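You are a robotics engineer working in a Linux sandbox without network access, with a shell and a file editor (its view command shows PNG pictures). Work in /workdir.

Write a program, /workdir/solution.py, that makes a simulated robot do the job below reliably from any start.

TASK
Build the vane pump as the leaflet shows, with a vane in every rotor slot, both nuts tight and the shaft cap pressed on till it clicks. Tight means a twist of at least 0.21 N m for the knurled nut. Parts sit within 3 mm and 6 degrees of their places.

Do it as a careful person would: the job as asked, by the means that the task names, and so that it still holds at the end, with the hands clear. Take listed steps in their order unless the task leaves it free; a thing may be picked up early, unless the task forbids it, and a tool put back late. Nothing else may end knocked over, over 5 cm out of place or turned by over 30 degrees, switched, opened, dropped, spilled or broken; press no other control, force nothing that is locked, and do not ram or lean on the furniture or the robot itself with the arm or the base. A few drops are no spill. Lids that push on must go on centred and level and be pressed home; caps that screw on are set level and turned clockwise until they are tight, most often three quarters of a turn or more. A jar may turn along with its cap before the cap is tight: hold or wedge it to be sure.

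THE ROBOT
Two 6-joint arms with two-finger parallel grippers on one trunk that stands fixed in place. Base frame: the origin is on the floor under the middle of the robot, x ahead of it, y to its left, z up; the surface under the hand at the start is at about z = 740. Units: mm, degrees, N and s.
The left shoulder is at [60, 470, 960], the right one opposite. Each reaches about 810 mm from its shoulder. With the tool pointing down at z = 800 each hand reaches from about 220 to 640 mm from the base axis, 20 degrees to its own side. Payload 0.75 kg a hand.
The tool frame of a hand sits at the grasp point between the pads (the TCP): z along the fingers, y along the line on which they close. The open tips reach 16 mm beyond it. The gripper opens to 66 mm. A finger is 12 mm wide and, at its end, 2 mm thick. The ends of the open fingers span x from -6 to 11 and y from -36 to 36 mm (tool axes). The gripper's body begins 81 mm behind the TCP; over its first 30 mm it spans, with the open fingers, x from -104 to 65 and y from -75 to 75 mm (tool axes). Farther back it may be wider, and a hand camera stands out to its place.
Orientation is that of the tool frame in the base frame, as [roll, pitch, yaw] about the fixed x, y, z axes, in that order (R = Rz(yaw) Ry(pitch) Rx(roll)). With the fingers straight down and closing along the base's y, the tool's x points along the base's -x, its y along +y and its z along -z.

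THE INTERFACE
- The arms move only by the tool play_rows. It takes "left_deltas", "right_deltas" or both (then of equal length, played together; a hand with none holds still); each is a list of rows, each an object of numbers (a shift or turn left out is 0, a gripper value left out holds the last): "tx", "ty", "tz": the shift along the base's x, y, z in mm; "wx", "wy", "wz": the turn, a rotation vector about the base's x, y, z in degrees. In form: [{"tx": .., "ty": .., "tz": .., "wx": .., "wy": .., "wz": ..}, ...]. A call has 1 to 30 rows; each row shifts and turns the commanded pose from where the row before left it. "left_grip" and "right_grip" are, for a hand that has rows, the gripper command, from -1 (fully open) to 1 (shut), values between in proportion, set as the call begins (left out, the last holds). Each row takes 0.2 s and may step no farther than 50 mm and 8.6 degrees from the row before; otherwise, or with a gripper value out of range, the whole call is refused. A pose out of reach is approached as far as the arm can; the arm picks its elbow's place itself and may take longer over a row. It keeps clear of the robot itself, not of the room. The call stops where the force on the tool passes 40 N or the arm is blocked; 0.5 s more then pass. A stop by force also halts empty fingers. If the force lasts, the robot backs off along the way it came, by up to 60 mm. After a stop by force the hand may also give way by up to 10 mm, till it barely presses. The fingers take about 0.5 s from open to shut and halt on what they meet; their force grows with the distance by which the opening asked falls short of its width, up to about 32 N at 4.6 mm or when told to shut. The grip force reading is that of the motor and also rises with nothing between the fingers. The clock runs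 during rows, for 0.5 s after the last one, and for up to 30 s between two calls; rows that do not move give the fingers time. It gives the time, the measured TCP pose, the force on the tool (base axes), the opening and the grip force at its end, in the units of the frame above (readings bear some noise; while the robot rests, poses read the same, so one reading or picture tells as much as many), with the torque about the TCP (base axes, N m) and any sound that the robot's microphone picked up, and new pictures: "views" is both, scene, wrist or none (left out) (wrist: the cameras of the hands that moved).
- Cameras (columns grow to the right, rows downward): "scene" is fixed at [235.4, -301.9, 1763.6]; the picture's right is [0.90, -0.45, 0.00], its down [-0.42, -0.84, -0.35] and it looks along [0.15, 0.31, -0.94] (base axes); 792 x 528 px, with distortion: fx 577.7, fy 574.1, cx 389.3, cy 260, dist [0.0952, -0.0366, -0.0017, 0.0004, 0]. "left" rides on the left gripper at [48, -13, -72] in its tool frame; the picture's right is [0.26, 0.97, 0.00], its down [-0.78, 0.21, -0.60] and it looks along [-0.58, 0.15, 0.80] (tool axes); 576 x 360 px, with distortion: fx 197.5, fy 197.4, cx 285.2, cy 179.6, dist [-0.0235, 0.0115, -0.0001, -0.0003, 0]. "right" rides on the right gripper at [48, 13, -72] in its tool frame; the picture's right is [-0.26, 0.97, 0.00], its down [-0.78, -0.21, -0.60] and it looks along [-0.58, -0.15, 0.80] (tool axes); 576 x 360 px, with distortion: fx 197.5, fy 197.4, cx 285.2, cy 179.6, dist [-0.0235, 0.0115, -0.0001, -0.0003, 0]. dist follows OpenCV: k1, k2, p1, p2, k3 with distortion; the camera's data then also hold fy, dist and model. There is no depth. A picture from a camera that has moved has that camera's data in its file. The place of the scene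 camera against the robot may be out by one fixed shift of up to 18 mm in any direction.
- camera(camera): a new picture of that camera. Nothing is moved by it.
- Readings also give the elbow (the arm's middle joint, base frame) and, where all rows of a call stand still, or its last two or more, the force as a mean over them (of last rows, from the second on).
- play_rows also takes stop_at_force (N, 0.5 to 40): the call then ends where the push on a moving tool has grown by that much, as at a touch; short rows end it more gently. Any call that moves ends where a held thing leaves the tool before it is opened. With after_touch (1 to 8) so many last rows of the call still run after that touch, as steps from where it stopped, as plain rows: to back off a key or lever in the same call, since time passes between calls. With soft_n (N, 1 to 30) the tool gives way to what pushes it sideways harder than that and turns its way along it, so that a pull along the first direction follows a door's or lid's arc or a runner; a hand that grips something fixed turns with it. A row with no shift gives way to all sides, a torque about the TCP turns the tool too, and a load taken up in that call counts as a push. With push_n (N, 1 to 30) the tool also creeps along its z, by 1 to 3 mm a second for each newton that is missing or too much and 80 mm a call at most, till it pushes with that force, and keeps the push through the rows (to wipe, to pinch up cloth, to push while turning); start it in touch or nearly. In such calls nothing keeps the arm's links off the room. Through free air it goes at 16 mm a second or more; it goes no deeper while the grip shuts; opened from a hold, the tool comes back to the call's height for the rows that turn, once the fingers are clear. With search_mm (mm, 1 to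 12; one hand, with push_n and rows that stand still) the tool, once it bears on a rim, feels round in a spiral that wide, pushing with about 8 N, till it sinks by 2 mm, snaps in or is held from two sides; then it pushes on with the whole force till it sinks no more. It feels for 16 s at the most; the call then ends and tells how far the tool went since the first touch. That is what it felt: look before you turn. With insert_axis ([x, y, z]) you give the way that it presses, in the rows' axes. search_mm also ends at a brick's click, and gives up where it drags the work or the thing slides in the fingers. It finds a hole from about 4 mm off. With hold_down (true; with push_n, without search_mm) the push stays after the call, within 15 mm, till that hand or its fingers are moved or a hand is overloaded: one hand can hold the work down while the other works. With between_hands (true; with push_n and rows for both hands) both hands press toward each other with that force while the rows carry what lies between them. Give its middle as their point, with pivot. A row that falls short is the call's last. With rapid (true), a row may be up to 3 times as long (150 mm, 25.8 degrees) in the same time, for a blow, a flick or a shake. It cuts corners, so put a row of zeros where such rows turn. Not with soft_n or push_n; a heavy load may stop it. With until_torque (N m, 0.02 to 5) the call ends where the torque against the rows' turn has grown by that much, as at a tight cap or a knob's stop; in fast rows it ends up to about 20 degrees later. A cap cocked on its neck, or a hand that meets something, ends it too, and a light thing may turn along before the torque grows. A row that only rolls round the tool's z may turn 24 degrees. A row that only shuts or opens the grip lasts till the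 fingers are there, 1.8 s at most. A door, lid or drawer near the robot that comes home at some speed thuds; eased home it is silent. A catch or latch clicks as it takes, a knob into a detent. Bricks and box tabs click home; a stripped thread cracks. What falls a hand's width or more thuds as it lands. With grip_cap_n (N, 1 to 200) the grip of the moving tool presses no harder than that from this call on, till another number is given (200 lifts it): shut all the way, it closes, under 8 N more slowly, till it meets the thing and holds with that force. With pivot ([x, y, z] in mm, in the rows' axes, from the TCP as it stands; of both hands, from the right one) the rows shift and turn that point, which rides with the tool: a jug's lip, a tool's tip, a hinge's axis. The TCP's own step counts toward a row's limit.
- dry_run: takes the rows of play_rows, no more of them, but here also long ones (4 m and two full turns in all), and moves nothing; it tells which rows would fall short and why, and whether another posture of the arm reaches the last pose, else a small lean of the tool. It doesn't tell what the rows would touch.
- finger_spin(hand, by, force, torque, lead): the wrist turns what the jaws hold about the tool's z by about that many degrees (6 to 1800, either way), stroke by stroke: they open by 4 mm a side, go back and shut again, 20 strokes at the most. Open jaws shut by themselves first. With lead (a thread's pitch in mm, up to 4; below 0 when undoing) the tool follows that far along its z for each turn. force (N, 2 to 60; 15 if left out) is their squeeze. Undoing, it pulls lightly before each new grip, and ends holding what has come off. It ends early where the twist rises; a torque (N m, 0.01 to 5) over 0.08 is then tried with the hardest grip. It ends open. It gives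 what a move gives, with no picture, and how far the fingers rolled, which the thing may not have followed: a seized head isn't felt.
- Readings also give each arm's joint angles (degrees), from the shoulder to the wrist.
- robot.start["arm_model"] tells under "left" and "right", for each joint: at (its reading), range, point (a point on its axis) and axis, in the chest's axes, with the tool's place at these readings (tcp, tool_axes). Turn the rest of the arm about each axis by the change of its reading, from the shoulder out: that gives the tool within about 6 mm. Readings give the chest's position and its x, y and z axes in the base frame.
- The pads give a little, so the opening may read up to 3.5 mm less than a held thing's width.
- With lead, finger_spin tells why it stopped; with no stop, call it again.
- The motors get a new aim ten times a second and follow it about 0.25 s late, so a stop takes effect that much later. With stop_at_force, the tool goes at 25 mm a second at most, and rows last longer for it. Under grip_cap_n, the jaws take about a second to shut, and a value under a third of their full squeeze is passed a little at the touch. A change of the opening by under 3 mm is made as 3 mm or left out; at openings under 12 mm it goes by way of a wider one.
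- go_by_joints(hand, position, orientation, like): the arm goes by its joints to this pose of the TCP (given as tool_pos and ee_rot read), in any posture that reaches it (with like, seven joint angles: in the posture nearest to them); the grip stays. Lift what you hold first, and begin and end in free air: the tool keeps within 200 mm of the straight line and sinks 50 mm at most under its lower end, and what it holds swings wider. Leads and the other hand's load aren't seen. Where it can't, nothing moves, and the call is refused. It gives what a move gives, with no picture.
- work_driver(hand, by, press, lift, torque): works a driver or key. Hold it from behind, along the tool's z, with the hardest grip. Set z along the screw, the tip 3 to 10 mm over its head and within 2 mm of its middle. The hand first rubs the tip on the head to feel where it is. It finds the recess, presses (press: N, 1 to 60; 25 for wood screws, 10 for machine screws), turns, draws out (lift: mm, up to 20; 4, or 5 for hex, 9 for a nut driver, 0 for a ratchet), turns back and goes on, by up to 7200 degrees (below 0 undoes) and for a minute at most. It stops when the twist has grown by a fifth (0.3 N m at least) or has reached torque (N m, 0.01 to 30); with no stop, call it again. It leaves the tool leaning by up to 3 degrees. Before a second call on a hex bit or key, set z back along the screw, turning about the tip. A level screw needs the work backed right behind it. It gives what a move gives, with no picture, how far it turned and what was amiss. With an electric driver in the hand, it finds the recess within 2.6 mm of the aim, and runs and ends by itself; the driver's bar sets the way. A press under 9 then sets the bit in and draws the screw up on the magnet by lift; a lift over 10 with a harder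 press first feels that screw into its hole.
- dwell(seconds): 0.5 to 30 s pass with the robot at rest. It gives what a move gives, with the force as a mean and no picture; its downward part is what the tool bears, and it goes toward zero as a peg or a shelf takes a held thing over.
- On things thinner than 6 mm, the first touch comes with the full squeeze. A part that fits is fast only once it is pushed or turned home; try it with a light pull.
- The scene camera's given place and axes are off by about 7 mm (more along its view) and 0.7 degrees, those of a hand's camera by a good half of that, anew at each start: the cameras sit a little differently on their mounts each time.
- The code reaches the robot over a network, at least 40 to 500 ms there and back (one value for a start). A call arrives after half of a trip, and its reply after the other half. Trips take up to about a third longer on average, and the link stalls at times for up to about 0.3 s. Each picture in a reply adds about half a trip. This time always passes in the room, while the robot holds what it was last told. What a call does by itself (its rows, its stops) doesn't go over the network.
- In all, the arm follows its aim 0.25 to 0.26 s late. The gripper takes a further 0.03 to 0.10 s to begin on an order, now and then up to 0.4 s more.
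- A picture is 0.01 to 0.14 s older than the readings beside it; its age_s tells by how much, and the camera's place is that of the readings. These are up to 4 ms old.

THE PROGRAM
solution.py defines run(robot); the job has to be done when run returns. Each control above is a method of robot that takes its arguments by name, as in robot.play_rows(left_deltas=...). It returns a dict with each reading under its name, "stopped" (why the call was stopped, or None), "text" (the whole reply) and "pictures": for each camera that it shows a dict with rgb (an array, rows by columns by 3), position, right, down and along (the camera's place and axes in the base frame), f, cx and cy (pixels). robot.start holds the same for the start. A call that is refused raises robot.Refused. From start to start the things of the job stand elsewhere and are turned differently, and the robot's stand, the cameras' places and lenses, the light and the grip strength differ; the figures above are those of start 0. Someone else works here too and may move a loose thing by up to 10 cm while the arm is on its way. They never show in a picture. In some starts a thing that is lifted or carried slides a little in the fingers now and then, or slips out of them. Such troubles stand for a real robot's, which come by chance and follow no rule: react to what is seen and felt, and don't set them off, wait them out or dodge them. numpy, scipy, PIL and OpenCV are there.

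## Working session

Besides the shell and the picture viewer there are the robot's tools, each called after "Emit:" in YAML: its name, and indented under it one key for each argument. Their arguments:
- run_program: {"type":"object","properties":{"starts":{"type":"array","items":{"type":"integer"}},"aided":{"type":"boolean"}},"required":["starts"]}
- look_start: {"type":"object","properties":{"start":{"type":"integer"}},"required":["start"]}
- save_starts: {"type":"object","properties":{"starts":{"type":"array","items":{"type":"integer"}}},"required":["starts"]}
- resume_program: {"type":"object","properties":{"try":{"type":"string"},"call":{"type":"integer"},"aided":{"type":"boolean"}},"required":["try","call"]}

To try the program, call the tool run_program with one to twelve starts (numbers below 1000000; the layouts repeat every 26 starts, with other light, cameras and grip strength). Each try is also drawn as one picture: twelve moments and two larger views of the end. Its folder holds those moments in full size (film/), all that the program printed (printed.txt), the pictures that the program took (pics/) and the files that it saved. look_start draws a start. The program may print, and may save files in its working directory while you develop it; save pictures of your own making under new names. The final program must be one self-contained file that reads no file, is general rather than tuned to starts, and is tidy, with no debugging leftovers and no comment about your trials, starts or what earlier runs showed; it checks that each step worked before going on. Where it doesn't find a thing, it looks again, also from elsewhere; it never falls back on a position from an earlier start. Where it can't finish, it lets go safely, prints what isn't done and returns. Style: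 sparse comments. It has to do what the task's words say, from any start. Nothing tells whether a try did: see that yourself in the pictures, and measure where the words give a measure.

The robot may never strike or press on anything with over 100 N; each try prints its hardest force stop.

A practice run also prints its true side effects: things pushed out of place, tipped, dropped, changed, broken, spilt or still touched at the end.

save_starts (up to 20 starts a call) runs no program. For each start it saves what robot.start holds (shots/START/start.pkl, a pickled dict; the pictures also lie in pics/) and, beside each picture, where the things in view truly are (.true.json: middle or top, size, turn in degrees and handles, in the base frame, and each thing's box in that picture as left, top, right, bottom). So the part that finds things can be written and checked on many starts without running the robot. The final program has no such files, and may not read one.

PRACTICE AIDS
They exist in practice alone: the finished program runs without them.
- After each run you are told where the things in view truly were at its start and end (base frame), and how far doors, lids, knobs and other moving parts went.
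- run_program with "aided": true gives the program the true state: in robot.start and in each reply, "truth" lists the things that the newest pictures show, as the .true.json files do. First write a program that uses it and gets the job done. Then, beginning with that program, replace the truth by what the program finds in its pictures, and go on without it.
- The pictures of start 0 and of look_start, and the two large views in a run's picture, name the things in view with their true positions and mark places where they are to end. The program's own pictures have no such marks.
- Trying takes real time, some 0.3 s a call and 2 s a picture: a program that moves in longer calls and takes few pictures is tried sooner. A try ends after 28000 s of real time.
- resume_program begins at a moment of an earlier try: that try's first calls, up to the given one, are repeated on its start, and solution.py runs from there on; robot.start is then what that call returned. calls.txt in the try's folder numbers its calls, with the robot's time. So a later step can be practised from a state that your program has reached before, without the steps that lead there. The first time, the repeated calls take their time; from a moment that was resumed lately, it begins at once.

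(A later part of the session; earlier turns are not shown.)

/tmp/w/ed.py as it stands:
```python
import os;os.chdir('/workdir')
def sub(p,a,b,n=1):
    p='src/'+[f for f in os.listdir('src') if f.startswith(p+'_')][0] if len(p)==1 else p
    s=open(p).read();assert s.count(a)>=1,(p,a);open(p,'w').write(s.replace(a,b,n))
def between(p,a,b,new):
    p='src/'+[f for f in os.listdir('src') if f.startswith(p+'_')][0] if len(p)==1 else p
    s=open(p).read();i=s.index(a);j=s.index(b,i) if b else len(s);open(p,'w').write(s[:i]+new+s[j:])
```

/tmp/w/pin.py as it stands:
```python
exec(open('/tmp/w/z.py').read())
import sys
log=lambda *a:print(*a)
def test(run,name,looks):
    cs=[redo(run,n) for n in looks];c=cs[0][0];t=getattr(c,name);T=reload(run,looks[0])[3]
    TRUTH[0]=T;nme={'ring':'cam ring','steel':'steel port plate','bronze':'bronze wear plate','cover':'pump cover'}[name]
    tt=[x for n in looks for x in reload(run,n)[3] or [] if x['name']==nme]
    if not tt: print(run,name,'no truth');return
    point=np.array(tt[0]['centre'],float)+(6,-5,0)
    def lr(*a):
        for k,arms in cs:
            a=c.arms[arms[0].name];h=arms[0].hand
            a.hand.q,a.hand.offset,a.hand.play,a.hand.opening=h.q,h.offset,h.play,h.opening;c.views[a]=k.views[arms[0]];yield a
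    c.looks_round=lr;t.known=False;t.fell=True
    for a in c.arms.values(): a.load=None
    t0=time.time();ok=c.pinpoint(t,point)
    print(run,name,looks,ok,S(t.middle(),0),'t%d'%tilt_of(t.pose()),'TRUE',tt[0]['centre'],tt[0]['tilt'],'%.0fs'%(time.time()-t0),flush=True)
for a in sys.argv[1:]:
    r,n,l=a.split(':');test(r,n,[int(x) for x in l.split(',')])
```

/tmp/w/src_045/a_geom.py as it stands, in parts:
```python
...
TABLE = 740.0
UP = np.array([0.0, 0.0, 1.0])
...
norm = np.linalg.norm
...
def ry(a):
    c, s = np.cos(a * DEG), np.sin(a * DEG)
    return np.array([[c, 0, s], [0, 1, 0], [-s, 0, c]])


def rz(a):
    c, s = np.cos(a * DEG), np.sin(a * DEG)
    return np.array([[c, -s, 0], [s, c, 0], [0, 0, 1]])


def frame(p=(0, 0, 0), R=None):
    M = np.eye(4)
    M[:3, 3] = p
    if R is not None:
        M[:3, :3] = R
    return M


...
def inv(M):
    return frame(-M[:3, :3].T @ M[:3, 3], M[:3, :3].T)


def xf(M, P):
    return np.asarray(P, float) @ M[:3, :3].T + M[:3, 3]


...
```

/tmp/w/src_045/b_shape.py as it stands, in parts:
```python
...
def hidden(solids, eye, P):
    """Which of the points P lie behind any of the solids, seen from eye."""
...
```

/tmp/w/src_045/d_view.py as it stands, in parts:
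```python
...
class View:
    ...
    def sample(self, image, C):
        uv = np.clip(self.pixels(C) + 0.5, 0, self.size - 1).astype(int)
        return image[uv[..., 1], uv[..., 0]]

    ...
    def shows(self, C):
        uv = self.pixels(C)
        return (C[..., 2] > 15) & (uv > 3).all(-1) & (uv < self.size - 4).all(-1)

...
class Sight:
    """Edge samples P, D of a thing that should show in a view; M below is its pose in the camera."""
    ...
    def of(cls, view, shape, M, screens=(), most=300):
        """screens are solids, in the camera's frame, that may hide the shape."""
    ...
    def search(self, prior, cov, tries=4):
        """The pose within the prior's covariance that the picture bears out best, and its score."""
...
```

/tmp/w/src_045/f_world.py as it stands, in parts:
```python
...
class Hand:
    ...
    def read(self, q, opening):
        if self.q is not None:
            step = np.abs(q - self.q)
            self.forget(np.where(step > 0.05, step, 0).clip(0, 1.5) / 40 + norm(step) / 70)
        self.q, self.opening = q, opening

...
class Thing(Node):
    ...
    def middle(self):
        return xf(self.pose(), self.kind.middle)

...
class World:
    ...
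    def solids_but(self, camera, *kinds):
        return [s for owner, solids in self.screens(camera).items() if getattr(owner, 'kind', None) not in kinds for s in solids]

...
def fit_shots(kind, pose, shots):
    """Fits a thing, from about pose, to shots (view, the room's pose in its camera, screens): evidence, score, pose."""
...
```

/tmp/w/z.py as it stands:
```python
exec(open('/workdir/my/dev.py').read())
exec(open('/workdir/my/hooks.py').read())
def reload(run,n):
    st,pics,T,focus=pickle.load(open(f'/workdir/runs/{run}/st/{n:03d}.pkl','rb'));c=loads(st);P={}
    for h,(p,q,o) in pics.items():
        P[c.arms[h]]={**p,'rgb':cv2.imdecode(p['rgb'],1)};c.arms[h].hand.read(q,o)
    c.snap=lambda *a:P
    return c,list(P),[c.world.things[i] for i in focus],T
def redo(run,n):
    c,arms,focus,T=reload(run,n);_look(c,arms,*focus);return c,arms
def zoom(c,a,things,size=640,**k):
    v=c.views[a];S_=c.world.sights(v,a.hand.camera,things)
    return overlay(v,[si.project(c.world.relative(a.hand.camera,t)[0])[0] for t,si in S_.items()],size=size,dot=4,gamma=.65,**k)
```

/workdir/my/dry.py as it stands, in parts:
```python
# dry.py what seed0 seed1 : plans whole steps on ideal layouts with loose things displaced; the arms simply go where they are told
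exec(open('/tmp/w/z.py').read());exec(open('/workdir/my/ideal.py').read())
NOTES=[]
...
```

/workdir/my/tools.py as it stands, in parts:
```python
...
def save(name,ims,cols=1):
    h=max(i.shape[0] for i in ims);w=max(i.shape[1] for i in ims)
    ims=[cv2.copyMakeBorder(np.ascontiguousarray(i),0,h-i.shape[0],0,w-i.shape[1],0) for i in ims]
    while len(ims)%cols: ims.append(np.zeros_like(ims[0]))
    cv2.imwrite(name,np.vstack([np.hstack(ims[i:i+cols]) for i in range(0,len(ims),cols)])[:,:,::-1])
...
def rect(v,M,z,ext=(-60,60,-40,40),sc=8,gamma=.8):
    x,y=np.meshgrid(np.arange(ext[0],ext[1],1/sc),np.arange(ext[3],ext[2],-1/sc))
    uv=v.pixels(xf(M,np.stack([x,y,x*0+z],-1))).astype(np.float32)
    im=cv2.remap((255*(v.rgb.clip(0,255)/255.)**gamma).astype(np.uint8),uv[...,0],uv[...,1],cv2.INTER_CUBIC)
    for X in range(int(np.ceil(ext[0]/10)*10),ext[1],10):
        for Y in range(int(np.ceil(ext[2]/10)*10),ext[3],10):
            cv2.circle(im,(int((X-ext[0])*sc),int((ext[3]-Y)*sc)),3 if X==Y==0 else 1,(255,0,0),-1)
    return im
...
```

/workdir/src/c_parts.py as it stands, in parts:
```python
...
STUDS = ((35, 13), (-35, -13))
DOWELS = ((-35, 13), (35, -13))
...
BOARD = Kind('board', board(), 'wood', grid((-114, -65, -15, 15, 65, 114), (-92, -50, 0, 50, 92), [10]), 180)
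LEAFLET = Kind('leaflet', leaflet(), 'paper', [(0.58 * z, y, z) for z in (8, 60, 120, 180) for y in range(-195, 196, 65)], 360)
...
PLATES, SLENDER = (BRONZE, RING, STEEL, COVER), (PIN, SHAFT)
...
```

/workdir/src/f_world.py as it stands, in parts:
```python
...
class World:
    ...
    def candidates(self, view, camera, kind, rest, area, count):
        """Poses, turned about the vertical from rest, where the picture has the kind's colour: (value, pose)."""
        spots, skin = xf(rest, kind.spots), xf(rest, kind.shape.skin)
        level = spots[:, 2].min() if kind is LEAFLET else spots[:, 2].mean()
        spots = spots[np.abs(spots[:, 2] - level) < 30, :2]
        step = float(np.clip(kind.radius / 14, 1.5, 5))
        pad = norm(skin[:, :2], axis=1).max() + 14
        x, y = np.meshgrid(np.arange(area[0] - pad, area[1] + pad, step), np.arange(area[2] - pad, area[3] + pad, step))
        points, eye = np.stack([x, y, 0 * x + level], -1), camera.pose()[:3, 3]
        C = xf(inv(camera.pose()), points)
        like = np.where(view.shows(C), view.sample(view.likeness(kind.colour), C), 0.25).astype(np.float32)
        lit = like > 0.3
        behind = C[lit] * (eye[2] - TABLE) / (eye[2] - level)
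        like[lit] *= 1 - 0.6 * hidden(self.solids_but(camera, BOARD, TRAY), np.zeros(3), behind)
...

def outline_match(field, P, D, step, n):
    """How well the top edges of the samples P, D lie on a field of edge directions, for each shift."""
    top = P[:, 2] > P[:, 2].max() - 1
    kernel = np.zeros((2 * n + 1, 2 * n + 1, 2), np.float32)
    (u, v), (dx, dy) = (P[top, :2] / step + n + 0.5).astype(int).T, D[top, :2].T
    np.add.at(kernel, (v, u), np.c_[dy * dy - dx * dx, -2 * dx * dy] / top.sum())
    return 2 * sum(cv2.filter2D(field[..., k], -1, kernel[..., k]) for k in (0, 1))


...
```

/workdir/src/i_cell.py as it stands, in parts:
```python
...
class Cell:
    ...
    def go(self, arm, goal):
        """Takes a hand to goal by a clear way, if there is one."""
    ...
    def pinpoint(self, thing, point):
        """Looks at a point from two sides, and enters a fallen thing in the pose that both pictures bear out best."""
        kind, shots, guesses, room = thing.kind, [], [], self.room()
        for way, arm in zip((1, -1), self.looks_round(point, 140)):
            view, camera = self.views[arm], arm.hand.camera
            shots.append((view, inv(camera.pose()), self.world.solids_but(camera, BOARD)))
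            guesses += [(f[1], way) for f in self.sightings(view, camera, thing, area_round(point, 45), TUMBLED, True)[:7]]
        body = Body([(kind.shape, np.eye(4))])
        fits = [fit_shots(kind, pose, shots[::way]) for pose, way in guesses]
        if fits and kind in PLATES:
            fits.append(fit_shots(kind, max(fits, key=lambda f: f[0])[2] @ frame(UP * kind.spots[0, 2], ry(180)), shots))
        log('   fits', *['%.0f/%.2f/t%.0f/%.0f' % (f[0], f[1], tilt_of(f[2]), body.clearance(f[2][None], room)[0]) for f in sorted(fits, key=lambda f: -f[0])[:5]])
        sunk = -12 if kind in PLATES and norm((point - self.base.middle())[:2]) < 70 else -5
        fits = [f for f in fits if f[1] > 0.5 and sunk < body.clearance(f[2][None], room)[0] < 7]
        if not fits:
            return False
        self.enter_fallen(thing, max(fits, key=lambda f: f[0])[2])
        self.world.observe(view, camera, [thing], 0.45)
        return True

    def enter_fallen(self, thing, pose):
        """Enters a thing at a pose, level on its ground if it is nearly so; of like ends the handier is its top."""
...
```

```bash
cd /workdir; python - <<'E'
exec(open('/tmp/w/ed.py').read())
sub('f',"""        level = spots[:, 2].min() if kind is LEAFLET else spots[:, 2].mean()
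        spots = spots[np.abs(spots[:, 2] - level) < 30, :2]
""","""        spots = spots[spots[:, 2] < TABLE + 30] if kind is LEAFLET else spots
        level, spots = spots[:, 2].mean(), spots[:, :2]
""")
s=open('/tmp/w/z.py').read()
s=s.replace("    c.snap=lambda","    if not hasattr(c,'gains'): c.gains=dict(scene=1,left=1,right=1)\n    c.snap=lambda")
open('/tmp/w/z.py','w').write(s)
E
cat my/dev.py; cat my/hooks.py | head -120; grep -n "LEAFLET" src/*.py
```

```text
import glob,pickle,json,sys,time,os
for _f in sorted(glob.glob('/workdir/src/*.py')): exec(compile(open(_f).read(),_f,'exec'))
exec(open('/workdir/my/tools.py').read())
# dev instrumentation, appended after the sources
exec(open('/workdir/my/tools.py').read())
import traceback,copy
LOG=open('log.txt','w',buffering=1)
def S(v,n=1): return '['+' '.join(('%.*f'%(n,x)).replace('-0.0','0').replace('.0','') if n==1 else '%.*f'%(n,x) for x in v)+']'
def log(*a): print('%6.1f'%NOW[0],*a,file=LOG)
NOW=[0.];CALLS=[0];LOOKS=[0];TRUTH=[None];MOVES=[];T0=time.process_time()
class Spy:
    def __init__(s,robot): s._r=robot;s.start=robot.start;s.Refused=robot.Refused
    def __getattr__(s,name):
        f=getattr(s._r,name)
        def call(**k):
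            r=f(**k);CALLS[0]+=1;NOW[0]=r.get('time',NOW[0])
            if r.get('truth'): TRUTH[0]=r['truth']
            if r.get('stopped'): log('STOPPED',name,r['stopped'])
            for l in r.get('text','').split('\n'):
                if l.strip() and not l.startswith(('time:','left_','right_','chest ','truth','picture')) and 'allow a turn' not in l: log('TEXT',l[:260])
            return r
        return call
_follow=Arm.follow
def follow(s,path,free=True,push=0.0,**o):
    o['push']=push
    q0=s.hand.q.copy();a0=s.aim.copy();err=s.hand.error().copy();lag=s.lag.copy();r=_follow(s,path,free,**o)
    goal=forward(s.name,np.array(path[-1]));d=delta(goal,forward(s.name,s.hand.q+err))
    MOVES.append((s.name,free,s.weight,q0,a0,np.array(path)-err,s.aim.copy(),s.hand.q.copy(),lag,r['stopped']))
    log(' mv',s.name[0],len(path),('' if free else 'c')+(' p%g'%o['push'] if o.get('push') else ''),S(goal[:3,3],0),'miss',S(d[:3]),'%.1f'%norm(d[3:]),'Fz %.0f'%r[s.name+'_force'][2])
    return r
Arm.follow=follow
_grip=Arm.grip
def grip(s,w,*a,**k):
    p=s.pose();r=_grip(s,w,*a,**k);log(' grip',s.name[0],w,'->',r,S(delta(p,s.pose())[:3]));return r
Arm.grip=grip
_snap=Cell.snap
def snap(c,*arms):
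    r=_snap(c,*arms);c._pics=r;return r
Cell.snap=snap
def nm(t): return t.kind.name.split()[-1 if t.kind in (PIN,BASE,RING) else 0][:6]
def draw(c,arm,name,text=''):
    v=c.views[arm];w=c.world;cam=arm.hand.camera
    S=w.sights(v,cam,[t for t in w.known() if t is not c.leaflet])
    im=overlay(v,[si.project(w.relative(cam,t)[0])[0] for t,si in S.items()],size=1152,centre=v.size/2,half=288,dot=3,gamma=.75)[216:936]
    cv2.putText(im,name+' '+text,(4,20),0,.7,(0,0,0),4);cv2.putText(im,name+' '+text,(4,20),0,.7,(255,255,255),1)
    os.makedirs('ov',exist_ok=True);cv2.imwrite(f'ov/{name}.jpg',im[:,:,::-1],[1,88])
def state(c):
    r,v,p=c.robot,c.views,getattr(c,'_pics',None);c.robot,c.views,c._pics=None,{},None
    try: return dumps(c)
    finally: c.robot,c.views,c._pics=r,v,p
import io
class _P(pickle.Pickler):
    def persistent_id(s,o):
        if isinstance(o,Kind): return 'K'+o.name
        if isinstance(o,Hold): return [('H',k.name,k.holds.index(o)) for k in globals().values() if isinstance(k,Kind) and o in k.holds][0]
        if isinstance(o,type) and o.__name__ in globals() and globals()[o.__name__] is o and o.__name__ not in ('Rotation',): return 'C'+o.__name__
    def reducer_override(s,o):
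        if type(o).__name__ in globals() and globals()[type(o).__name__] is type(o) and not isinstance(o,(type,Kind)) and hasattr(o,'__dict__'): return (object.__new__,(type(o),),o.__dict__)
        return NotImplemented
class _U(pickle.Unpickler):
    def persistent_load(s,i):
        if i[0]=='H': return s.persistent_load('K'+i[1]).holds[i[2]]
        return globals()[i[1:]] if i[0]=='C' else [k for k in globals().values() if isinstance(k,Kind) and k.name==i[1:]][0]
def dumps(o):
    f=io.BytesIO();_P(f).dump(o);return f.getvalue()
def loads(b): return _U(io.BytesIO(b)).load()
_fit=Cell.fit_view
def fit_view(c,arm,*a,**k):
    if not getattr(c,'_fresh',0): return _fit(c,arm,*a,**k)
    p=arm.pose();r=_fit(c,arm,*a,**k)
    c._note.append(f'{arm.name[0]}{S(delta(p,arm.pose())[:3])}');return r
Cell.fit_view=fit_view
_look=Cell.look
def look(c,arms,*focus,**k):
    LOOKS[0]+=1;n=LOOKS[0];c._note=[];c._fresh=0;st=state(c);c._fresh=1;t0=time.process_time()
    seen=_look(c,arms,*focus,**k);c._fresh=0
    os.makedirs('st',exist_ok=True)
    pickle.dump((st,{a.name:({**p,'rgb':cv2.imencode('.png',p['rgb'])[1]},a.hand.q,a.hand.opening) for a,p in c._pics.items()},TRUTH[0],[c.world.things.index(t) for t in focus]),open(f'st/{n:03d}.pkl','wb'))
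    show=list(dict.fromkeys([t.root() for t in focus]+list(focus)+[a.load for a in c.arms.values() if a.load]))
    log('look',n,' '.join(c._note),' '.join('%s:%.2f/%d'%(nm(t),t.score,t.size) for t in show),*['held %s t%.1f inB %s'%(S(a.load.M[:3,3]),tilt_of(a.load.pose()),S(local_delta(c.base.pose(),a.load.pose())[[0,1,2,5]])) for a in c.arms.values() if a.load])
    for a in arms: draw(c,a,f'{n:03d}{a.name[0]}')
    return seen
Cell.look=look
def mark(c,name):
    os.makedirs('ck',exist_ok=True);pickle.dump((state(c),CALLS[0],LOOKS[0]),open(f'ck/{name}.pkl','wb'));log('=== checkpoint',name,'call',CALLS[0],'cpu %.0f'%(time.process_time()-T0))
    pickle.dump(MOVES,open('moves.pkl','wb'))
def restore(path,robot):
    st,CALLS[0],LOOKS[0]=pickle.load(open(path,'rb'));c=loads(st);c.robot=robot;return c
def true_of(name,near):
    name={'vane':'pump vane','rotor':'slotted rotor','shaft':'pump shaft','nut':'knurled nut','cap':'shaft cap','cover':'pump cover','bronze plate':'bronze wear plate','steel plate':'steel port plate'}.get(name,name)
    T=[t for t in TRUTH[0] or [] if t['name']==name]
    if not T: return '-'
    t=min(T,key=lambda t:norm(np.array(t['centre'])-near));return 'TRUE %s yaw %d tilt %d'%(S(t['centre'],0),t['yaw'],t['tilt'])
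START=int(os.getcwd().split('start')[-1]) if 'start' in os.getcwd() else -1

def print(*a,**k):
    import builtins
    if START<0 or 'file' in k: return builtins.print(*a,**k)
    log('PRINT',*a)
src/c_parts.py:153:LEAFLET = Kind('leaflet', leaflet(), 'paper', [(0.58 * z, y, z) for z in (8, 60, 120, 180) for y in range(-195, 196, 65)], 360)
src/f_world.py:248:        spots = spots[spots[:, 2] < TABLE + 30] if kind is LEAFLET else spots
src/f_world.py:262:        if kind is LEAFLET:
src/f_world.py:265:        yaws = np.arange(-30, 31, 5) if kind is LEAFLET else np.arange(0, period, 10 if kind.radius > 80 else 15) - 180
src/i_cell.py:3:TABLE_AREA, LEAFLET_AREA = (225, 790, -600, 640), (560, 900, -350, 350)
src/i_cell.py:22:            Thing(self.world, kind) for kind in (BASE, TRAY, BOARD, LEAFLET, RING, COVER, CAP, NUT, NUT))
src/i_cell.py:322:                    area = LEAFLET_AREA if thing is self.leaflet else TABLE_AREA
```

```bash
cd /workdir; export OMP_NUM_THREADS=1 OPENBLAS_NUM_THREADS=1; (timeout 550 python /tmp/w/pin.py 045_start221:ring:109,110 040_start219:ring:98,99 040_start215:bronze:12,13 040_start208:bronze:10,11 040_start208:ring:274,275 040_start208:steel:307,308 040_start208:cover:325,326 > /tmp/w/o1.txt 2>&1 &  timeout 550 python /tmp/w/pin.py 040_start210:bronze:10,11 040_start213:bronze:16,17 040_start213:ring:117,118 040_start213:steel:145,146 040_start213:cover:181,182 040_start219:bronze:10,11 040_start219:steel:255,256 > /tmp/w/o2.txt 2>&1; wait); cat /tmp/w/o1.txt /tmp/w/o2.txt | grep -v ' look '
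```

```text
   fits 83/0.72/t91/-2 41/0.41/t113/-23 38/0.24/t113/-36 33/0.53/t89/-1 33/0.53/t89/-2
045_start221 ring [109, 110] True [378 223 769] t90 TRUE [379.0, 230.0, 769.0] 90 5s
   fits 147/0.81/t2/-6 147/0.81/t2/-5 147/0.81/t2/-6 142/0.80/t178/-4 142/0.80/t178/-4
040_start219 ring [98, 99] True [331 156 750] t1 TRUE [331.0, 152.0, 751.0] 180 5s
   fits 144/0.89/t178/-8 143/0.89/t178/-8 143/0.89/t178/-8 143/0.89/t178/-8 143/0.89/t178/-8
040_start215 bronze [12, 13] False [669 85 745] t0 TRUE [668.0, 87.0, 744.0] 180 5s
   fits 118/0.77/t9/-4 118/0.77/t10/-2 117/0.77/t10/-2 117/0.77/t10/-2 117/0.77/t10/-2
040_start208 bronze [10, 11] True [561 71 749] t10 TRUE [566.0, 73.0, 751.0] 10 6s
   fits 92/0.70/t12/-1 92/0.70/t12/-2 89/0.69/t12/-3 88/0.70/t12/-3 48/0.53/t168/-1
040_start208 ring [274, 275] True [398 152 760] t11 TRUE [400.0, 160.0, 761.0] 12 10s
   fits 30/0.26/t38/-20 23/0.14/t40/-40 -1/0.27/t141/-18 -6/0.19/t39/-48 -7/0.07/t142/-45
040_start208 steel [307, 308] False [233 -199 749] t4 TRUE [464.0, 35.0, 858.0] 54 5s
   fits 112/0.74/t14/-4 112/0.74/t14/-4 112/0.73/t14/-2 112/0.74/t14/-2 111/0.74/t14/-4
040_start208 cover [325, 326] True [410 259 759] t13 TRUE [408.0, 264.0, 761.0] 14 4s
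   fits 150/0.90/t13/-1 150/0.90/t13/-1 150/0.90/t13/-1 150/0.90/t13/-1 150/0.90/t13/-2
040_start210 bronze [10, 11] True [425 253 754] t12 TRUE [423.0, 255.0, 755.0] 13 8s
   fits 169/0.93/t20/-1 169/0.93/t20/-1 169/0.93/t20/-1 169/0.93/t20/-1 142/0.84/t160/-1
040_start213 bronze [16, 17] True [376 324 759] t20 TRUE [376.0, 333.0, 760.0] 21 7s
   fits 157/0.83/t174/-2 157/0.83/t174/-2 157/0.84/t6/-2 155/0.83/t174/-2 155/0.83/t174/-2
040_start213 ring [117, 118] True [341 448 760] t179 TRUE [344.0, 453.0, 756.0] 6 5s
   fits 141/0.90/t14/-3 141/0.90/t14/-4 141/0.90/t14/-3 141/0.90/t14/-3 141/0.90/t14/-4
040_start213 steel [145, 146] True [518 252 752] t13 TRUE [523.0, 261.0, 756.0] 14 6s
   fits 10/0.04/t130/-7 2/0.07/t133/-15 0/0.05/t51/-7 0/0.00/t64/-4 0/0.00/t73/0
040_start213 cover [181, 182] False [489 98 989] t1 TRUE [578.0, 117.0, 769.0] 90 1s
   fits 186/0.96/t9/-4 186/0.96/t8/-4 186/0.96/t9/-4 186/0.96/t8/-4 186/0.96/t8/-4
040_start219 bronze [10, 11] True [485 223 750] t8 TRUE [492.0, 228.0, 750.0] 8 6s
   fits 159/0.89/t12/-3 159/0.89/t12/-4 158/0.89/t12/-4 158/0.89/t12/-3 158/0.89/t12/-3
040_start219 steel [255, 256] True [546 279 752] t12 TRUE [550.0, 282.0, 755.0] 13 5s
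```

```bash
cd /workdir; cat my/zm.py; cat my/tools.py | head -40; cat src/d_view.py
```

```text
# zm.py run cols half names... : re-fits looks and shows crops centred on the load (or the focus thing)
exec(open('/tmp/w/z.py').read())
def log(*a): pass
run,cols,half=sys.argv[1],int(sys.argv[2]),int(sys.argv[3]);ims=[]
size=min(1400//cols,460)
for n in sys.argv[4:]:
    c,arms,focus,T=reload(run,int(n[:-1]));_look(c,arms,*focus)
    a=c.arms['left' if n[-1]=='l' else 'right'];v=c.views[a];cam=a.hand.camera
    t=([x.load for x in c.arms.values() if x.load] or focus[::-1] or [c.base])[0]
    if os.environ.get('T'): t=eval(os.environ['T'])
    ce=v.pixels(xf(inv(cam.pose()),t.middle()))
    S_=c.world.sights(v,cam,[x for x in c.world.known() if x is not c.leaflet])
    im=overlay(v,[] if os.environ.get('RAW') else [si.project(c.world.relative(cam,x)[0])[0] for x,si in S_.items()],size=size,centre=ce,half=half,dot=3,gamma=.7)
    cv2.putText(im,n,(4,20),0,.7,(0,0,0),4);cv2.putText(im,n,(4,20),0,.7,(255,255,255),1);ims.append(im)
while len(ims)%cols: ims.append(ims[0]*0)
cv2.imwrite('/workdir/my/a.png',np.vstack([np.hstack(ims[i:i+cols]) for i in range(0,len(ims),cols)])[:,:,::-1])
import glob,pickle,json,sys,time,os
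np.set_printoptions(precision=2,suppress=True,linewidth=200)
def save(name,ims,cols=1):
    h=max(i.shape[0] for i in ims);w=max(i.shape[1] for i in ims)
    ims=[cv2.copyMakeBorder(np.ascontiguousarray(i),0,h-i.shape[0],0,w-i.shape[1],0) for i in ims]
    while len(ims)%cols: ims.append(np.zeros_like(ims[0]))
    cv2.imwrite(name,np.vstack([np.hstack(ims[i:i+cols]) for i in range(0,len(ims),cols)])[:,:,::-1])
def overlay(v,sets,size=480,centre=None,half=None,flip=True,text='',gamma=.8,dot=4):
    allp=np.vstack([s for s in sets if len(s)]+[np.zeros((0,2))])
    if centre is None: centre=(allp.max(0)+allp.min(0))/2 if len(allp) else v.size/2
    if half is None: half=max((allp.max(0)-allp.min(0)).max()/2+10,25) if len(allp) else 280
    sc=size/2/half*(-1 if flip else 1)
    A=np.array([[sc,0,size/2-sc*centre[0]],[0,sc,size/2-sc*centre[1]]])
    im=cv2.warpAffine((255*(v.rgb.clip(0,255)/255.)**gamma).astype(np.uint8),A,(size,size),flags=cv2.INTER_CUBIC)
    for s,col in zip(sets,[(255,0,255),(255,255,0),(0,255,255),(255,0,0),(255,128,0)]*9):
        for u in s: cv2.circle(im,tuple(((A@[u[0],u[1],1])*4).round().clip(-9999,19999).astype(int).tolist()),dot,col,-1,cv2.LINE_AA,2)
    for k,t in enumerate(text.split('\n')):
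        cv2.putText(im,t,(3,14+15*k),0,.45,(0,0,0),3);cv2.putText(im,t,(3,14+15*k),0,.45,(255,255,255),1)
    return im
def rect(v,M,z,ext=(-60,60,-40,40),sc=8,gamma=.8):
    x,y=np.meshgrid(np.arange(ext[0],ext[1],1/sc),np.arange(ext[3],ext[2],-1/sc))
    uv=v.pixels(xf(M,np.stack([x,y,x*0+z],-1))).astype(np.float32)
    im=cv2.remap((255*(v.rgb.clip(0,255)/255.)**gamma).astype(np.uint8),uv[...,0],uv[...,1],cv2.INTER_CUBIC)
    for X in range(int(np.ceil(ext[0]/10)*10),ext[1],10):
        for Y in range(int(np.ceil(ext[2]/10)*10),ext[3],10):
            cv2.circle(im,(int((X-ext[0])*sc),int((ext[3]-Y)*sc)),3 if X==Y==0 else 1,(255,0,0),-1)
    return im
def loadpic(path):
    p=json.load(open(path+'.json'));p['rgb']=cv2.imread(path+'.png')[:,:,::-1].copy();return p
def total(VM,shape,sp=.7):
    t=0;w=0
    for v,M,*scr in VM:
        s=Sight.of(v,shape,M,*scr,most=900)
        if len(s.P)>5: t+=s.score(M,sp)*s.size;w+=s.size
    return t/w
def bundle(VM,make,p,steps,iters=3,cov=np.eye(6)*100):
    for it in range(iters):
        for k,st in steps.items():
            st=st/(1+it*.7);c=p[k];xs=np.arange(-3,4)*st
            sc=[total(VM,make(**{**p,k:c+x})) for x in xs]
# ---------------------------------------------------------------- pictures

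def log_colours(rgb):
    """log(red / green), log(blue / green) and log(green) of each pixel, and which pixels show the green table."""
    r, g, b = cv2.split(np.log(cv2.GaussianBlur(np.float32(rgb), (0, 0), 0.7) + 4))
    r, b = r - g, b - g
    return r, b, g, (r + b < -0.3) & (np.abs(r - b) < 0.55) & (g > 3.7)


def exposure(picture):
    """The factor that brings a camera's pictures to a common brightness."""
    _, _, g, table = log_colours(picture['rgb'])
    return float(np.exp(TABLE_SHADE - np.median(g[table]))) if table.mean() > 0.06 else 1.0


class View:
    """One picture: its lens, its stated pose and its fields of edges and colours."""

    def __init__(self, picture, gain=1.0, tones=(0, 999)):
        self.rgb = np.float32(picture['rgb']) * gain
        self.size = np.array(self.rgb.shape[1::-1])
        u, _, vt = np.linalg.svd(np.array([picture['right'], picture['down'], picture['along']], float).T)
        self.pose = frame(picture['position'], u @ vt)
        self.K = np.array([[picture['f'], 0, picture['cx']],
                           [0, picture.get('fy', picture['f']), picture['cy']], [0, 0, 1]], float)
        self.dist = np.array(picture.get('dist', np.zeros(5)), float)
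        self.limit = (self.rays([(0, 0), self.size])[:, :2] ** 2).sum(1).max() * 1.1
        soft = cv2.GaussianBlur(np.sqrt(np.clip(self.rgb, *tones) + 10) * 16, (0, 0), 0.75)
        gx, gy = (cv2.Scharr(soft, -1, *d, scale=1 / 32) for d in ((1, 0), (0, 1)))
        self.energy = np.dstack([(gx * gx - gy * gy).sum(2), (2 * gx * gy).sum(2)])
        strength = np.hypot(self.energy[..., 0], self.energy[..., 1])
        self.faint = max(2.6 * np.sqrt(np.median(strength[::3, ::3])), 3.0)
        self.field = self.energy / (strength + (1.5 * self.faint) ** 2)[..., None]
        self.colours = {}

    def tints(self):
        """Each pixel's colour, less the camera's cast as it shows on the green table."""
        r, b, g, table = log_colours(self.rgb)
        if table.mean() > 0.06:
            r, b = r - np.median(r[table]) + TABLE_TINT[0], b - np.median(b[table]) + TABLE_TINT[1]
        return r, b, g

    def likeness(self, colour):
        if colour not in self.colours:
            off = sum(((c - m) / s) ** 2 for c, m, s in zip(self.tints, *COLOURS[colour]))
            self.colours[colour] = 1 / (1 + (off / 4) ** 3)
        return self.colours[colour]

    def sample(self, image, C):
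        uv = np.clip(self.pixels(C) + 0.5, 0, self.size - 1).astype(int)
        return image[uv[..., 1], uv[..., 0]]

    def ground_edges(self, C):
        """The field of edge directions in the axes of a grid of points C."""
        uv = self.pixels(C)
        e = self.sample(cv2.GaussianBlur(self.field, (0, 0), 1.0), C) * self.shows(C)[..., None]
        half = np.arctan2(e[..., 1], e[..., 0]) / 2
        nx, ny = ((np.gradient(uv, axis=k) * np.stack([np.cos(half), np.sin(half)], -1)).sum(-1) for k in (1, 0))
        out = np.dstack([nx * nx - ny * ny, 2 * nx * ny]) * (norm(e, axis=-1) / (nx * nx + ny * ny + 1e-9))[..., None]
        return cv2.GaussianBlur(out.astype(np.float32), (0, 0), 0.7)

    def pixels(self, C):
        z = np.maximum(C[..., 2], 1e-3)
        x, y = C[..., 0] / z, C[..., 1] / z
        r = np.minimum(x * x + y * y, self.limit)
        k1, k2, p1, p2, k3 = self.dist
        g = 1 + r * (k1 + r * (k2 + r * k3))
        return np.stack([self.K[0, 0] * (x * g + 2 * p1 * x * y + p2 * (r + 2 * x * x)) + self.K[0, 2],
                         self.K[1, 1] * (y * g + p1 * (r + 2 * y * y) + 2 * p2 * x * y) + self.K[1, 2]], -1)

    def rays(self, uv):
        n = cv2.undistortPoints(np.array(uv, float).reshape(-1, 1, 2), self.K, self.dist)[:, 0]
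        return np.c_[n, np.ones(len(n))]

    def shows(self, C):
        uv = self.pixels(C)
        return (C[..., 2] > 15) & (uv > 3).all(-1) & (uv < self.size - 4).all(-1)

    def normals(self, C, D):
        """Pixels of edge samples, the edges' normals there and the pixel length each stands for."""
        uv, ahead = self.pixels(np.stack([C, C + 0.05 * D]))
        t = (ahead - uv) * 20
        length = norm(t, axis=-1) + 1e-9
        return uv, t[..., ::-1] * (1, -1) / length[..., None], length * SPACING

    def edges_near(self, uv, n, spread):
        """Offset along n of the likeliest edge near each pixel, and the trust in it."""
        reach = int(2.2 * spread + 2)
        d = np.arange(-reach, reach + 0.1, 0.5)
        at = (uv[:, None] + d[None, :, None] * n[:, None]).astype(np.float32)
        e = cv2.remap(self.energy, at[..., 0], at[..., 1], cv2.INTER_CUBIC)
        g = np.sqrt(np.maximum(e[..., 0] * (n[:, :1] ** 2 - n[:, 1:] ** 2) + e[..., 1] * 2 * n[:, :1] * n[:, 1:], 0))
        a, b, c = g[:, :-2], g[:, 1:-1], g[:, 2:]
        peak = (b >= a) & (b > c)
        offset = d[1:-1] + peak * 0.25 * (a - c) / np.minimum(a - 2 * b + c, -1e-6)
        trust = peak * b * b / (b * b + self.faint ** 2) * np.exp(-0.5 * (offset / spread) ** 2)
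        pick = np.arange(len(uv)), (trust * (b + 3 * self.faint) ** 0.3).argmax(1)
        return offset[pick], trust[pick]


class Sight:
    """Edge samples P, D of a thing that should show in a view; M below is its pose in the camera."""

    def __init__(self, view, P, D, weight):
        self.view, self.P, self.D, self.weight = view, P, D, weight
        self.size = weight.sum()

    @classmethod
    def of(cls, view, shape, M, screens=(), most=300):
        """screens are solids, in the camera's frame, that may hide the shape."""
        eye = inv(M)[:3, 3]
        P, D = shape.outline(eye)
        keep = view.shows(xf(M, P)) & ~hidden(shape.solids, eye, P)
        P, D = P[keep], D[keep]
        length = view.normals(xf(M, P), D @ M[:3, :3].T)[2]
        step = max(2.0, length.sum() / most)
        keep = np.diff(np.floor(np.cumsum(length) / step), prepend=0) > 0
        keep[keep] = ~hidden(screens, np.zeros(3), xf(M, P[keep]))
        return cls(view, P[keep], D[keep], np.clip(length[keep], step, max(step, 6.0)) / 4)

    def project(self, M):
        return self.view.normals(xf(M, self.P), self.D @ M[:3, :3].T)[:2]

    def score(self, M, spread=1.0):
        """Share of the edges that the picture bears out."""
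        if len(self.P) < 4:
            return 0.0
        return np.average(self.view.edges_near(*self.project(M), spread)[1], weights=self.weight)

    def slopes(self, M, n):
        """How far each sample moves along n for a small shift and turn of the thing in its own axes."""
        C = xf(M, self.P)
        a = n * self.view.K[[0, 1], [0, 1]] / C[:, 2:]
        a = np.c_[a, -(a * C[:, :2]).sum(1) / C[:, 2]] @ M[:3, :3]
        return np.c_[a, np.cross(self.P, a) * DEG]

    def blur(self, M, cov):
        """How many pixels the edges may be off, given the pose's covariance."""
        J = self.slopes(M, self.project(M)[1])
        return np.sqrt(np.percentile(((J @ cov) * J).sum(1), 80).clip(0))

    def terms(self, M, spread):
        uv, n = self.project(M)
        offset, trust = self.view.edges_near(uv, n, spread)
        J = self.slopes(M, n)
        w = trust * self.weight / (0.6 + 0.5 * spread ** 2)
        return J.T @ (J * w[:, None]), J.T @ (w * offset)

    def settle(self, M, prior, cov, spreads):
        """Pose near M that fits the edges best, drawn toward prior by its covariance."""
        for spread in spreads:
            H, g = self.terms(M, spread)
            M = M @ nudge(np.linalg.solve(np.eye(6) + cov @ H, cov @ g - local_delta(prior, M)))
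        return M

    def shifts(self, M, reach, count=3):
        """Poses like M, shifted in the picture by up to reach, that lie best on its edges: (score, pose)."""
        uv, n = self.project(M)
        field = cv2.copyMakeBorder(self.view.field, reach, reach, reach, reach, cv2.BORDER_CONSTANT)
        windows = np.lib.stride_tricks.sliding_window_view(field, (2 * reach + 1,) * 2, axis=(0, 1))
        u, v = np.clip(uv.round(), 0, self.view.size - 1).astype(int).T
        direction = np.c_[n[:, 0] ** 2 - n[:, 1] ** 2, 2 * n[:, 0] * n[:, 1]] * (self.weight / self.size)[:, None]
        total = cv2.GaussianBlur(np.tensordot(direction.astype(np.float32), windows[v, u], 2), (0, 0), 0.9)
        v, u = np.nonzero(total >= cv2.dilate(total, np.ones((5, 5))))
        found, middle = [], uv.mean(0)
        for i in np.argsort(-total[v, u])[:count]:
            a, b = (r / norm(r) for r in self.view.rays([middle, middle + (u[i] - reach, v[i] - reach)]))
            found.append((total[v[i], u[i]], frame(R=turn(np.cross(a, b) / DEG)) @ M))
        return found

    def search(self, prior, cov, tries=4):
        """The pose within the prior's covariance that the picture bears out best, and its score."""
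        blur, starts = self.blur(prior, cov), [prior]
        information = np.linalg.inv(cov + np.eye(6) * 1e-3)

        def surprise(M):
            d = local_delta(prior, M)
            return d @ information @ d

        if blur > 1.6:
            J = self.slopes(prior, self.project(prior)[1])
            n = self.project(prior)[1]
            J -= n @ np.linalg.lstsq(n, J, rcond=1e-3)[0]
            root = np.linalg.cholesky(cov + np.eye(6) * 1e-6)
            _, warp, modes = np.linalg.svd(J @ root / np.sqrt(len(J)), full_matrices=False)
            steps = [np.linspace(-2.2, 2.2, 2 * min(int(w / 1.3), most) + 1) if w > 1.3 else [0]
                     for w, most in zip(warp, (3, 1))]
            found = []
            for a in itertools.product(*steps):
                for value, M in self.shifts(prior @ nudge(root @ modes[:2].T @ a), int(min(3 * blur + 2, 45))):
                    found.append((value - 0.004 * np.dot(a, a), M))
            starts += [M for _, M in sorted(found, key=lambda f: -f[0])[:tries]]
        wide = min(max(blur, 1.3), 3.0)
        poses = [self.settle(M, prior, cov, (wide, wide, 0.5 * wide + 0.6, 1.3, 1.1)) for M in starts]
        scores = [self.score(M) - surprise(M) * min(0.006, 0.25 / self.size) for M in poses]
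        return poses[int(np.argmax(scores))], max(scores)
```

```bash
cd /workdir; export OMP_NUM_THREADS=1; cat > /tmp/w/flip.py <<'E'
exec(open('/tmp/w/z.py').read())
log=lambda *a:None
ims=[]
def test(run,name,looks):
    cs=[redo(run,n) for n in looks];c=cs[0][0];t=getattr(c,name)
    nme={'ring':'cam ring','steel':'steel port plate','bronze':'bronze wear plate','cover':'pump cover'}[name]
    tt=[x for n in looks for x in reload(run,n)[3] or [] if x['name']==nme]
    point=np.array(tt[0]['centre'],float)+(6,-5,0);shots=[]
    def lr(*a):
        for k,arms in cs:
            a=c.arms[arms[0].name];h=arms[0].hand
            a.hand.q,a.hand.offset,a.hand.play,a.hand.opening=h.q,h.offset,h.play,h.opening;c.views[a]=k.views[arms[0]]
            shots.append((c.views[a],inv(a.hand.camera.pose()),c.world.solids_but(a.hand.camera,BOARD)));yield a
    c.looks_round=lr;t.known=False;t.fell=True
    for a in c.arms.values(): a.load=None
    got=[];c.enter_fallen=lambda th,p:got.append(p)
    c.pinpoint(t,point)
    pose=got[0]
    if pose[2,2]<0: pose=pose@frame(UP*t.kind.spots[0,2],ry(180))
    for v,back,scr in shots:
        s=Sight.of(v,t.kind.shape,back@pose,scr);M,_=s.search(back@pose,np.diag([5,5,5,3,3,3.])**2)
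        ims.append(rect(v,M,t.kind.spots[0,2],(-55,55,-35,35),6,.55))
for a in sys.argv[1:]:
    r,n,l=a.split(':');test(r,n,[int(x) for x in l.split(',')])
save('/workdir/my/a.png',ims,2)
E
python - <<'E'
exec(open('/tmp/w/ed.py').read())
sub('i',"sunk = -12 if kind in PLATES and norm((point - self.base.middle())[:2]) < 70 else -5","sunk = -12 if kind in PLATES else -5")
E
rm -f my/a.png; python /tmp/w/flip.py 040_start219:ring:98,99 040_start213:ring:117,118 040_start208:ring:274,275
```

```text
(no output)
```

View /workdir/my/a.png

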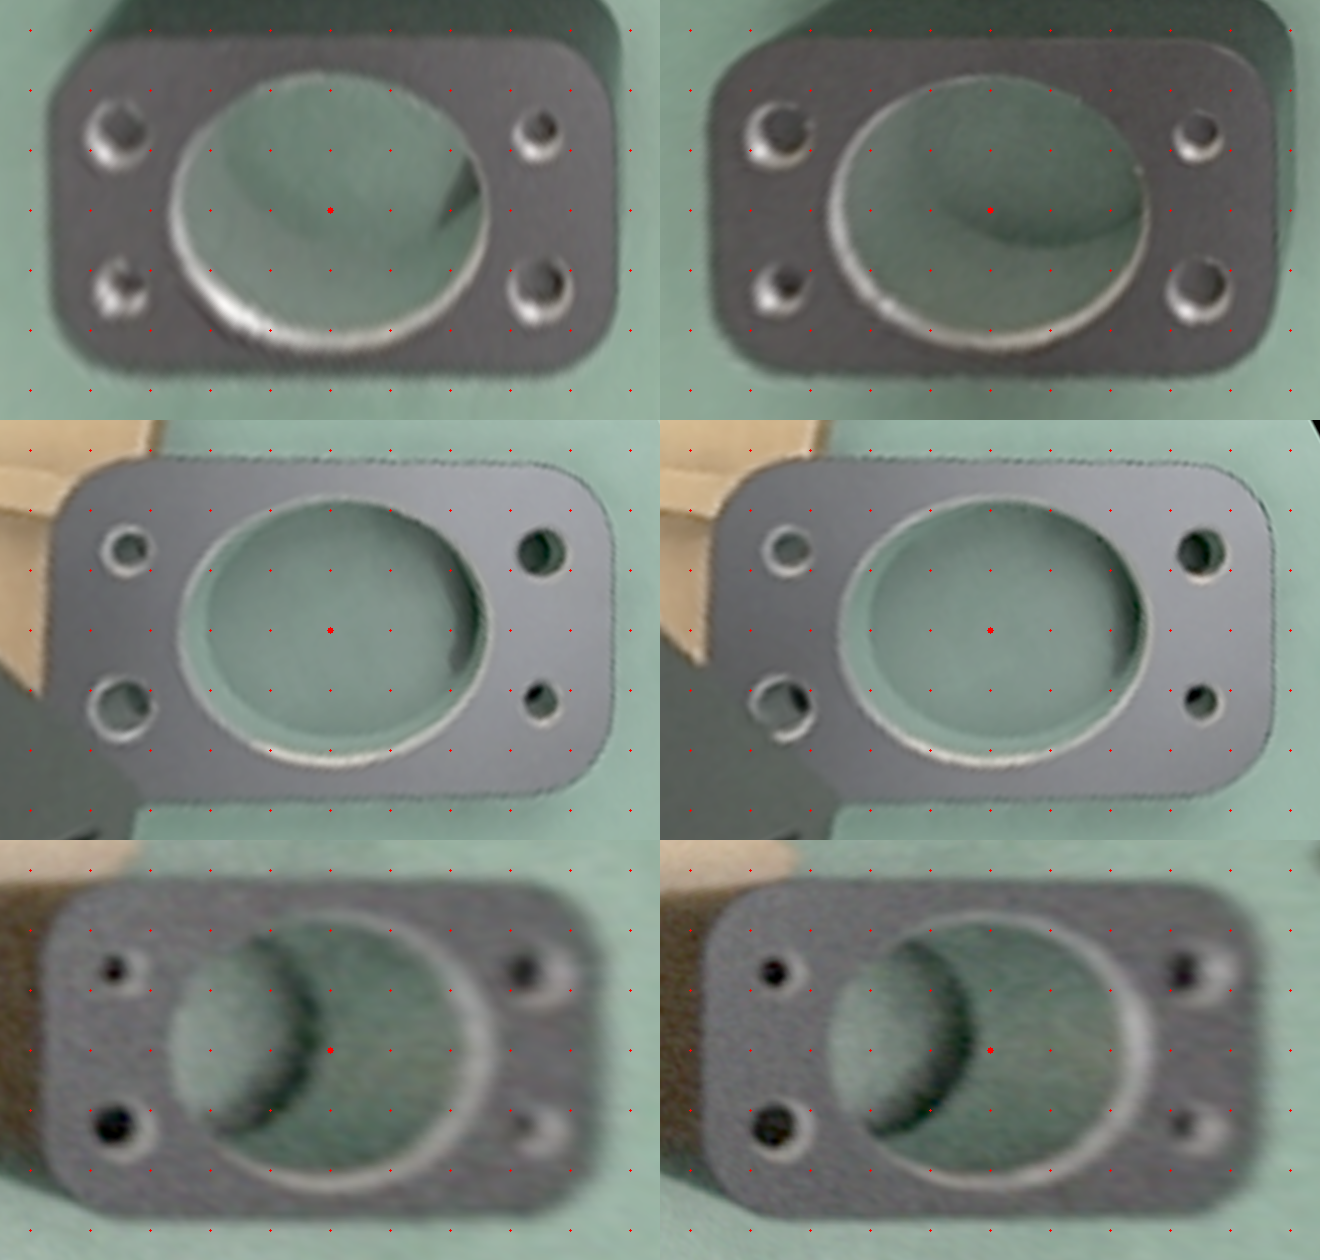

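```bash
cd /workdir; export OMP_NUM_THREADS=1; python - <<'E'
exec(open('/tmp/w/ed.py').read())
sub('f','''def outline_match(''','''def face_up(kind, pose, shots):
    """A plate's pose, turned over if the shots have its wider holes where the dowels go."""
    radii, height, wider = np.arange(1.5, 7.6, 0.25), kind.spots[0, 2], 0.0
    spokes = np.array([np.outer(radii, rz(a)[:, 0]) for a in range(0, 360, 15)])
    for view, back, screens in shots:
        M = back @ pose
        eye = inv(M)[:3, 3]
        for places in zip(STUDS, DOWELS):
            C = np.array([xf(M, spokes + (*place, height * (eye[2] > 0))) for place in places])
            if view.shows(C).all() and not hidden(screens, np.zeros(3), C[:, ::3, -1].reshape(-1, 3)).any():
                edges = norm(view.sample(view.energy, C), axis=-1) + 1e-6
                stud, dowel = (edges @ radii / edges.sum(-1)).mean(-1)
                wider += (stud - dowel) * (eye[2] / norm(eye)) ** 2
                log('   holes %.2f' % (stud - dowel), '%.2f' % (eye[2] / norm(eye)))
    return pose if wider > 0 or wider == 0 and pose[2, 2] > 0 else pose @ frame(UP * height, ry(180))


def outline_match(''')
sub('i',"""        if fits and kind in PLATES:
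            fits.append(fit_shots(kind, max(fits, key=lambda f: f[0])[2] @ frame(UP * kind.spots[0, 2], ry(180)), shots))
""","")
sub('i',"""        self.enter_fallen(thing, max(fits, key=lambda f: f[0])[2])
""","""        pose = max(fits, key=lambda f: f[0])[2]
        self.enter_fallen(thing, face_up(kind, pose, shots) if kind in PLATES else pose)
""")
E
(timeout 550 python /tmp/w/pin.py 045_start221:ring:109,110 040_start219:ring:98,99 040_start215:bronze:12,13 040_start208:bronze:10,11 040_start208:ring:274,275 040_start208:cover:325,326 > /tmp/w/o1.txt 2>&1 &  timeout 550 python /tmp/w/pin.py 040_start210:bronze:10,11 040_start213:bronze:16,17 040_start213:ring:117,118 040_start213:steel:145,146  040_start219:bronze:10,11 040_start219:steel:255,256 > /tmp/w/o2.txt 2>&1; wait); cat /tmp/w/o1.txt /tmp/w/o2.txt | grep -v ' look \|fits'
```

```text
   holes -0.49 -0.59
045_start221 ring [109, 110] True [378 223 769] t89 TRUE [379.0, 230.0, 769.0] 90 4s
   holes -0.65 0.83
   holes -0.49 0.83
   holes -0.11 0.81
   holes 0.68 0.81
040_start219 ring [98, 99] True [332 157 748] t177 TRUE [331.0, 152.0, 751.0] 180 5s
040_start215 bronze [12, 13] True [670 85 742] t2 TRUE [668.0, 87.0, 744.0] 180 5s
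   holes 0.63 0.63
   holes 0.75 0.63
   holes -0.76 0.69
   holes -0.10 0.69
040_start208 bronze [10, 11] True [561 71 749] t10 TRUE [566.0, 73.0, 751.0] 10 5s
   holes 0.50 0.68
   holes -0.34 0.68
   holes 0.71 0.68
   holes 0.28 0.68
040_start208 ring [274, 275] True [398 152 760] t11 TRUE [400.0, 160.0, 761.0] 12 7s
   holes 0.54 0.57
   holes 0.47 0.57
   holes 1.40 0.93
040_start208 cover [325, 326] True [410 259 759] t13 TRUE [408.0, 264.0, 761.0] 14 3s
   holes 0.76 0.91
   holes 1.20 0.91
   holes 0.81 0.92
   holes 1.59 0.92
040_start210 bronze [10, 11] True [425 253 754] t12 TRUE [423.0, 255.0, 755.0] 13 8s
   holes 1.48 0.97
   holes 0.96 0.97
   holes 1.56 0.98
   holes 0.88 0.98
040_start213 bronze [16, 17] True [376 324 759] t20 TRUE [376.0, 333.0, 760.0] 21 6s
   holes -0.72 -0.97
   holes -0.50 -0.96
040_start213 ring [117, 118] True [341 448 760] t0 TRUE [344.0, 453.0, 756.0] 6 4s
   holes 0.85 0.71
   holes 0.62 0.80
   holes 1.61 0.80
040_start213 steel [145, 146] True [518 252 752] t13 TRUE [523.0, 261.0, 756.0] 14 5s
   holes 0.78 0.97
   holes 1.42 0.97
   holes 1.56 0.96
040_start219 bronze [10, 11] True [485 223 750] t8 TRUE [492.0, 228.0, 750.0] 8 6s
   holes 0.67 0.83
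   holes 1.52 0.83
   holes 0.69 0.81
   holes 1.56 0.81
040_start219 steel [255, 256] True [546 279 752] t12 TRUE [550.0, 282.0, 755.0] 13 5s
```

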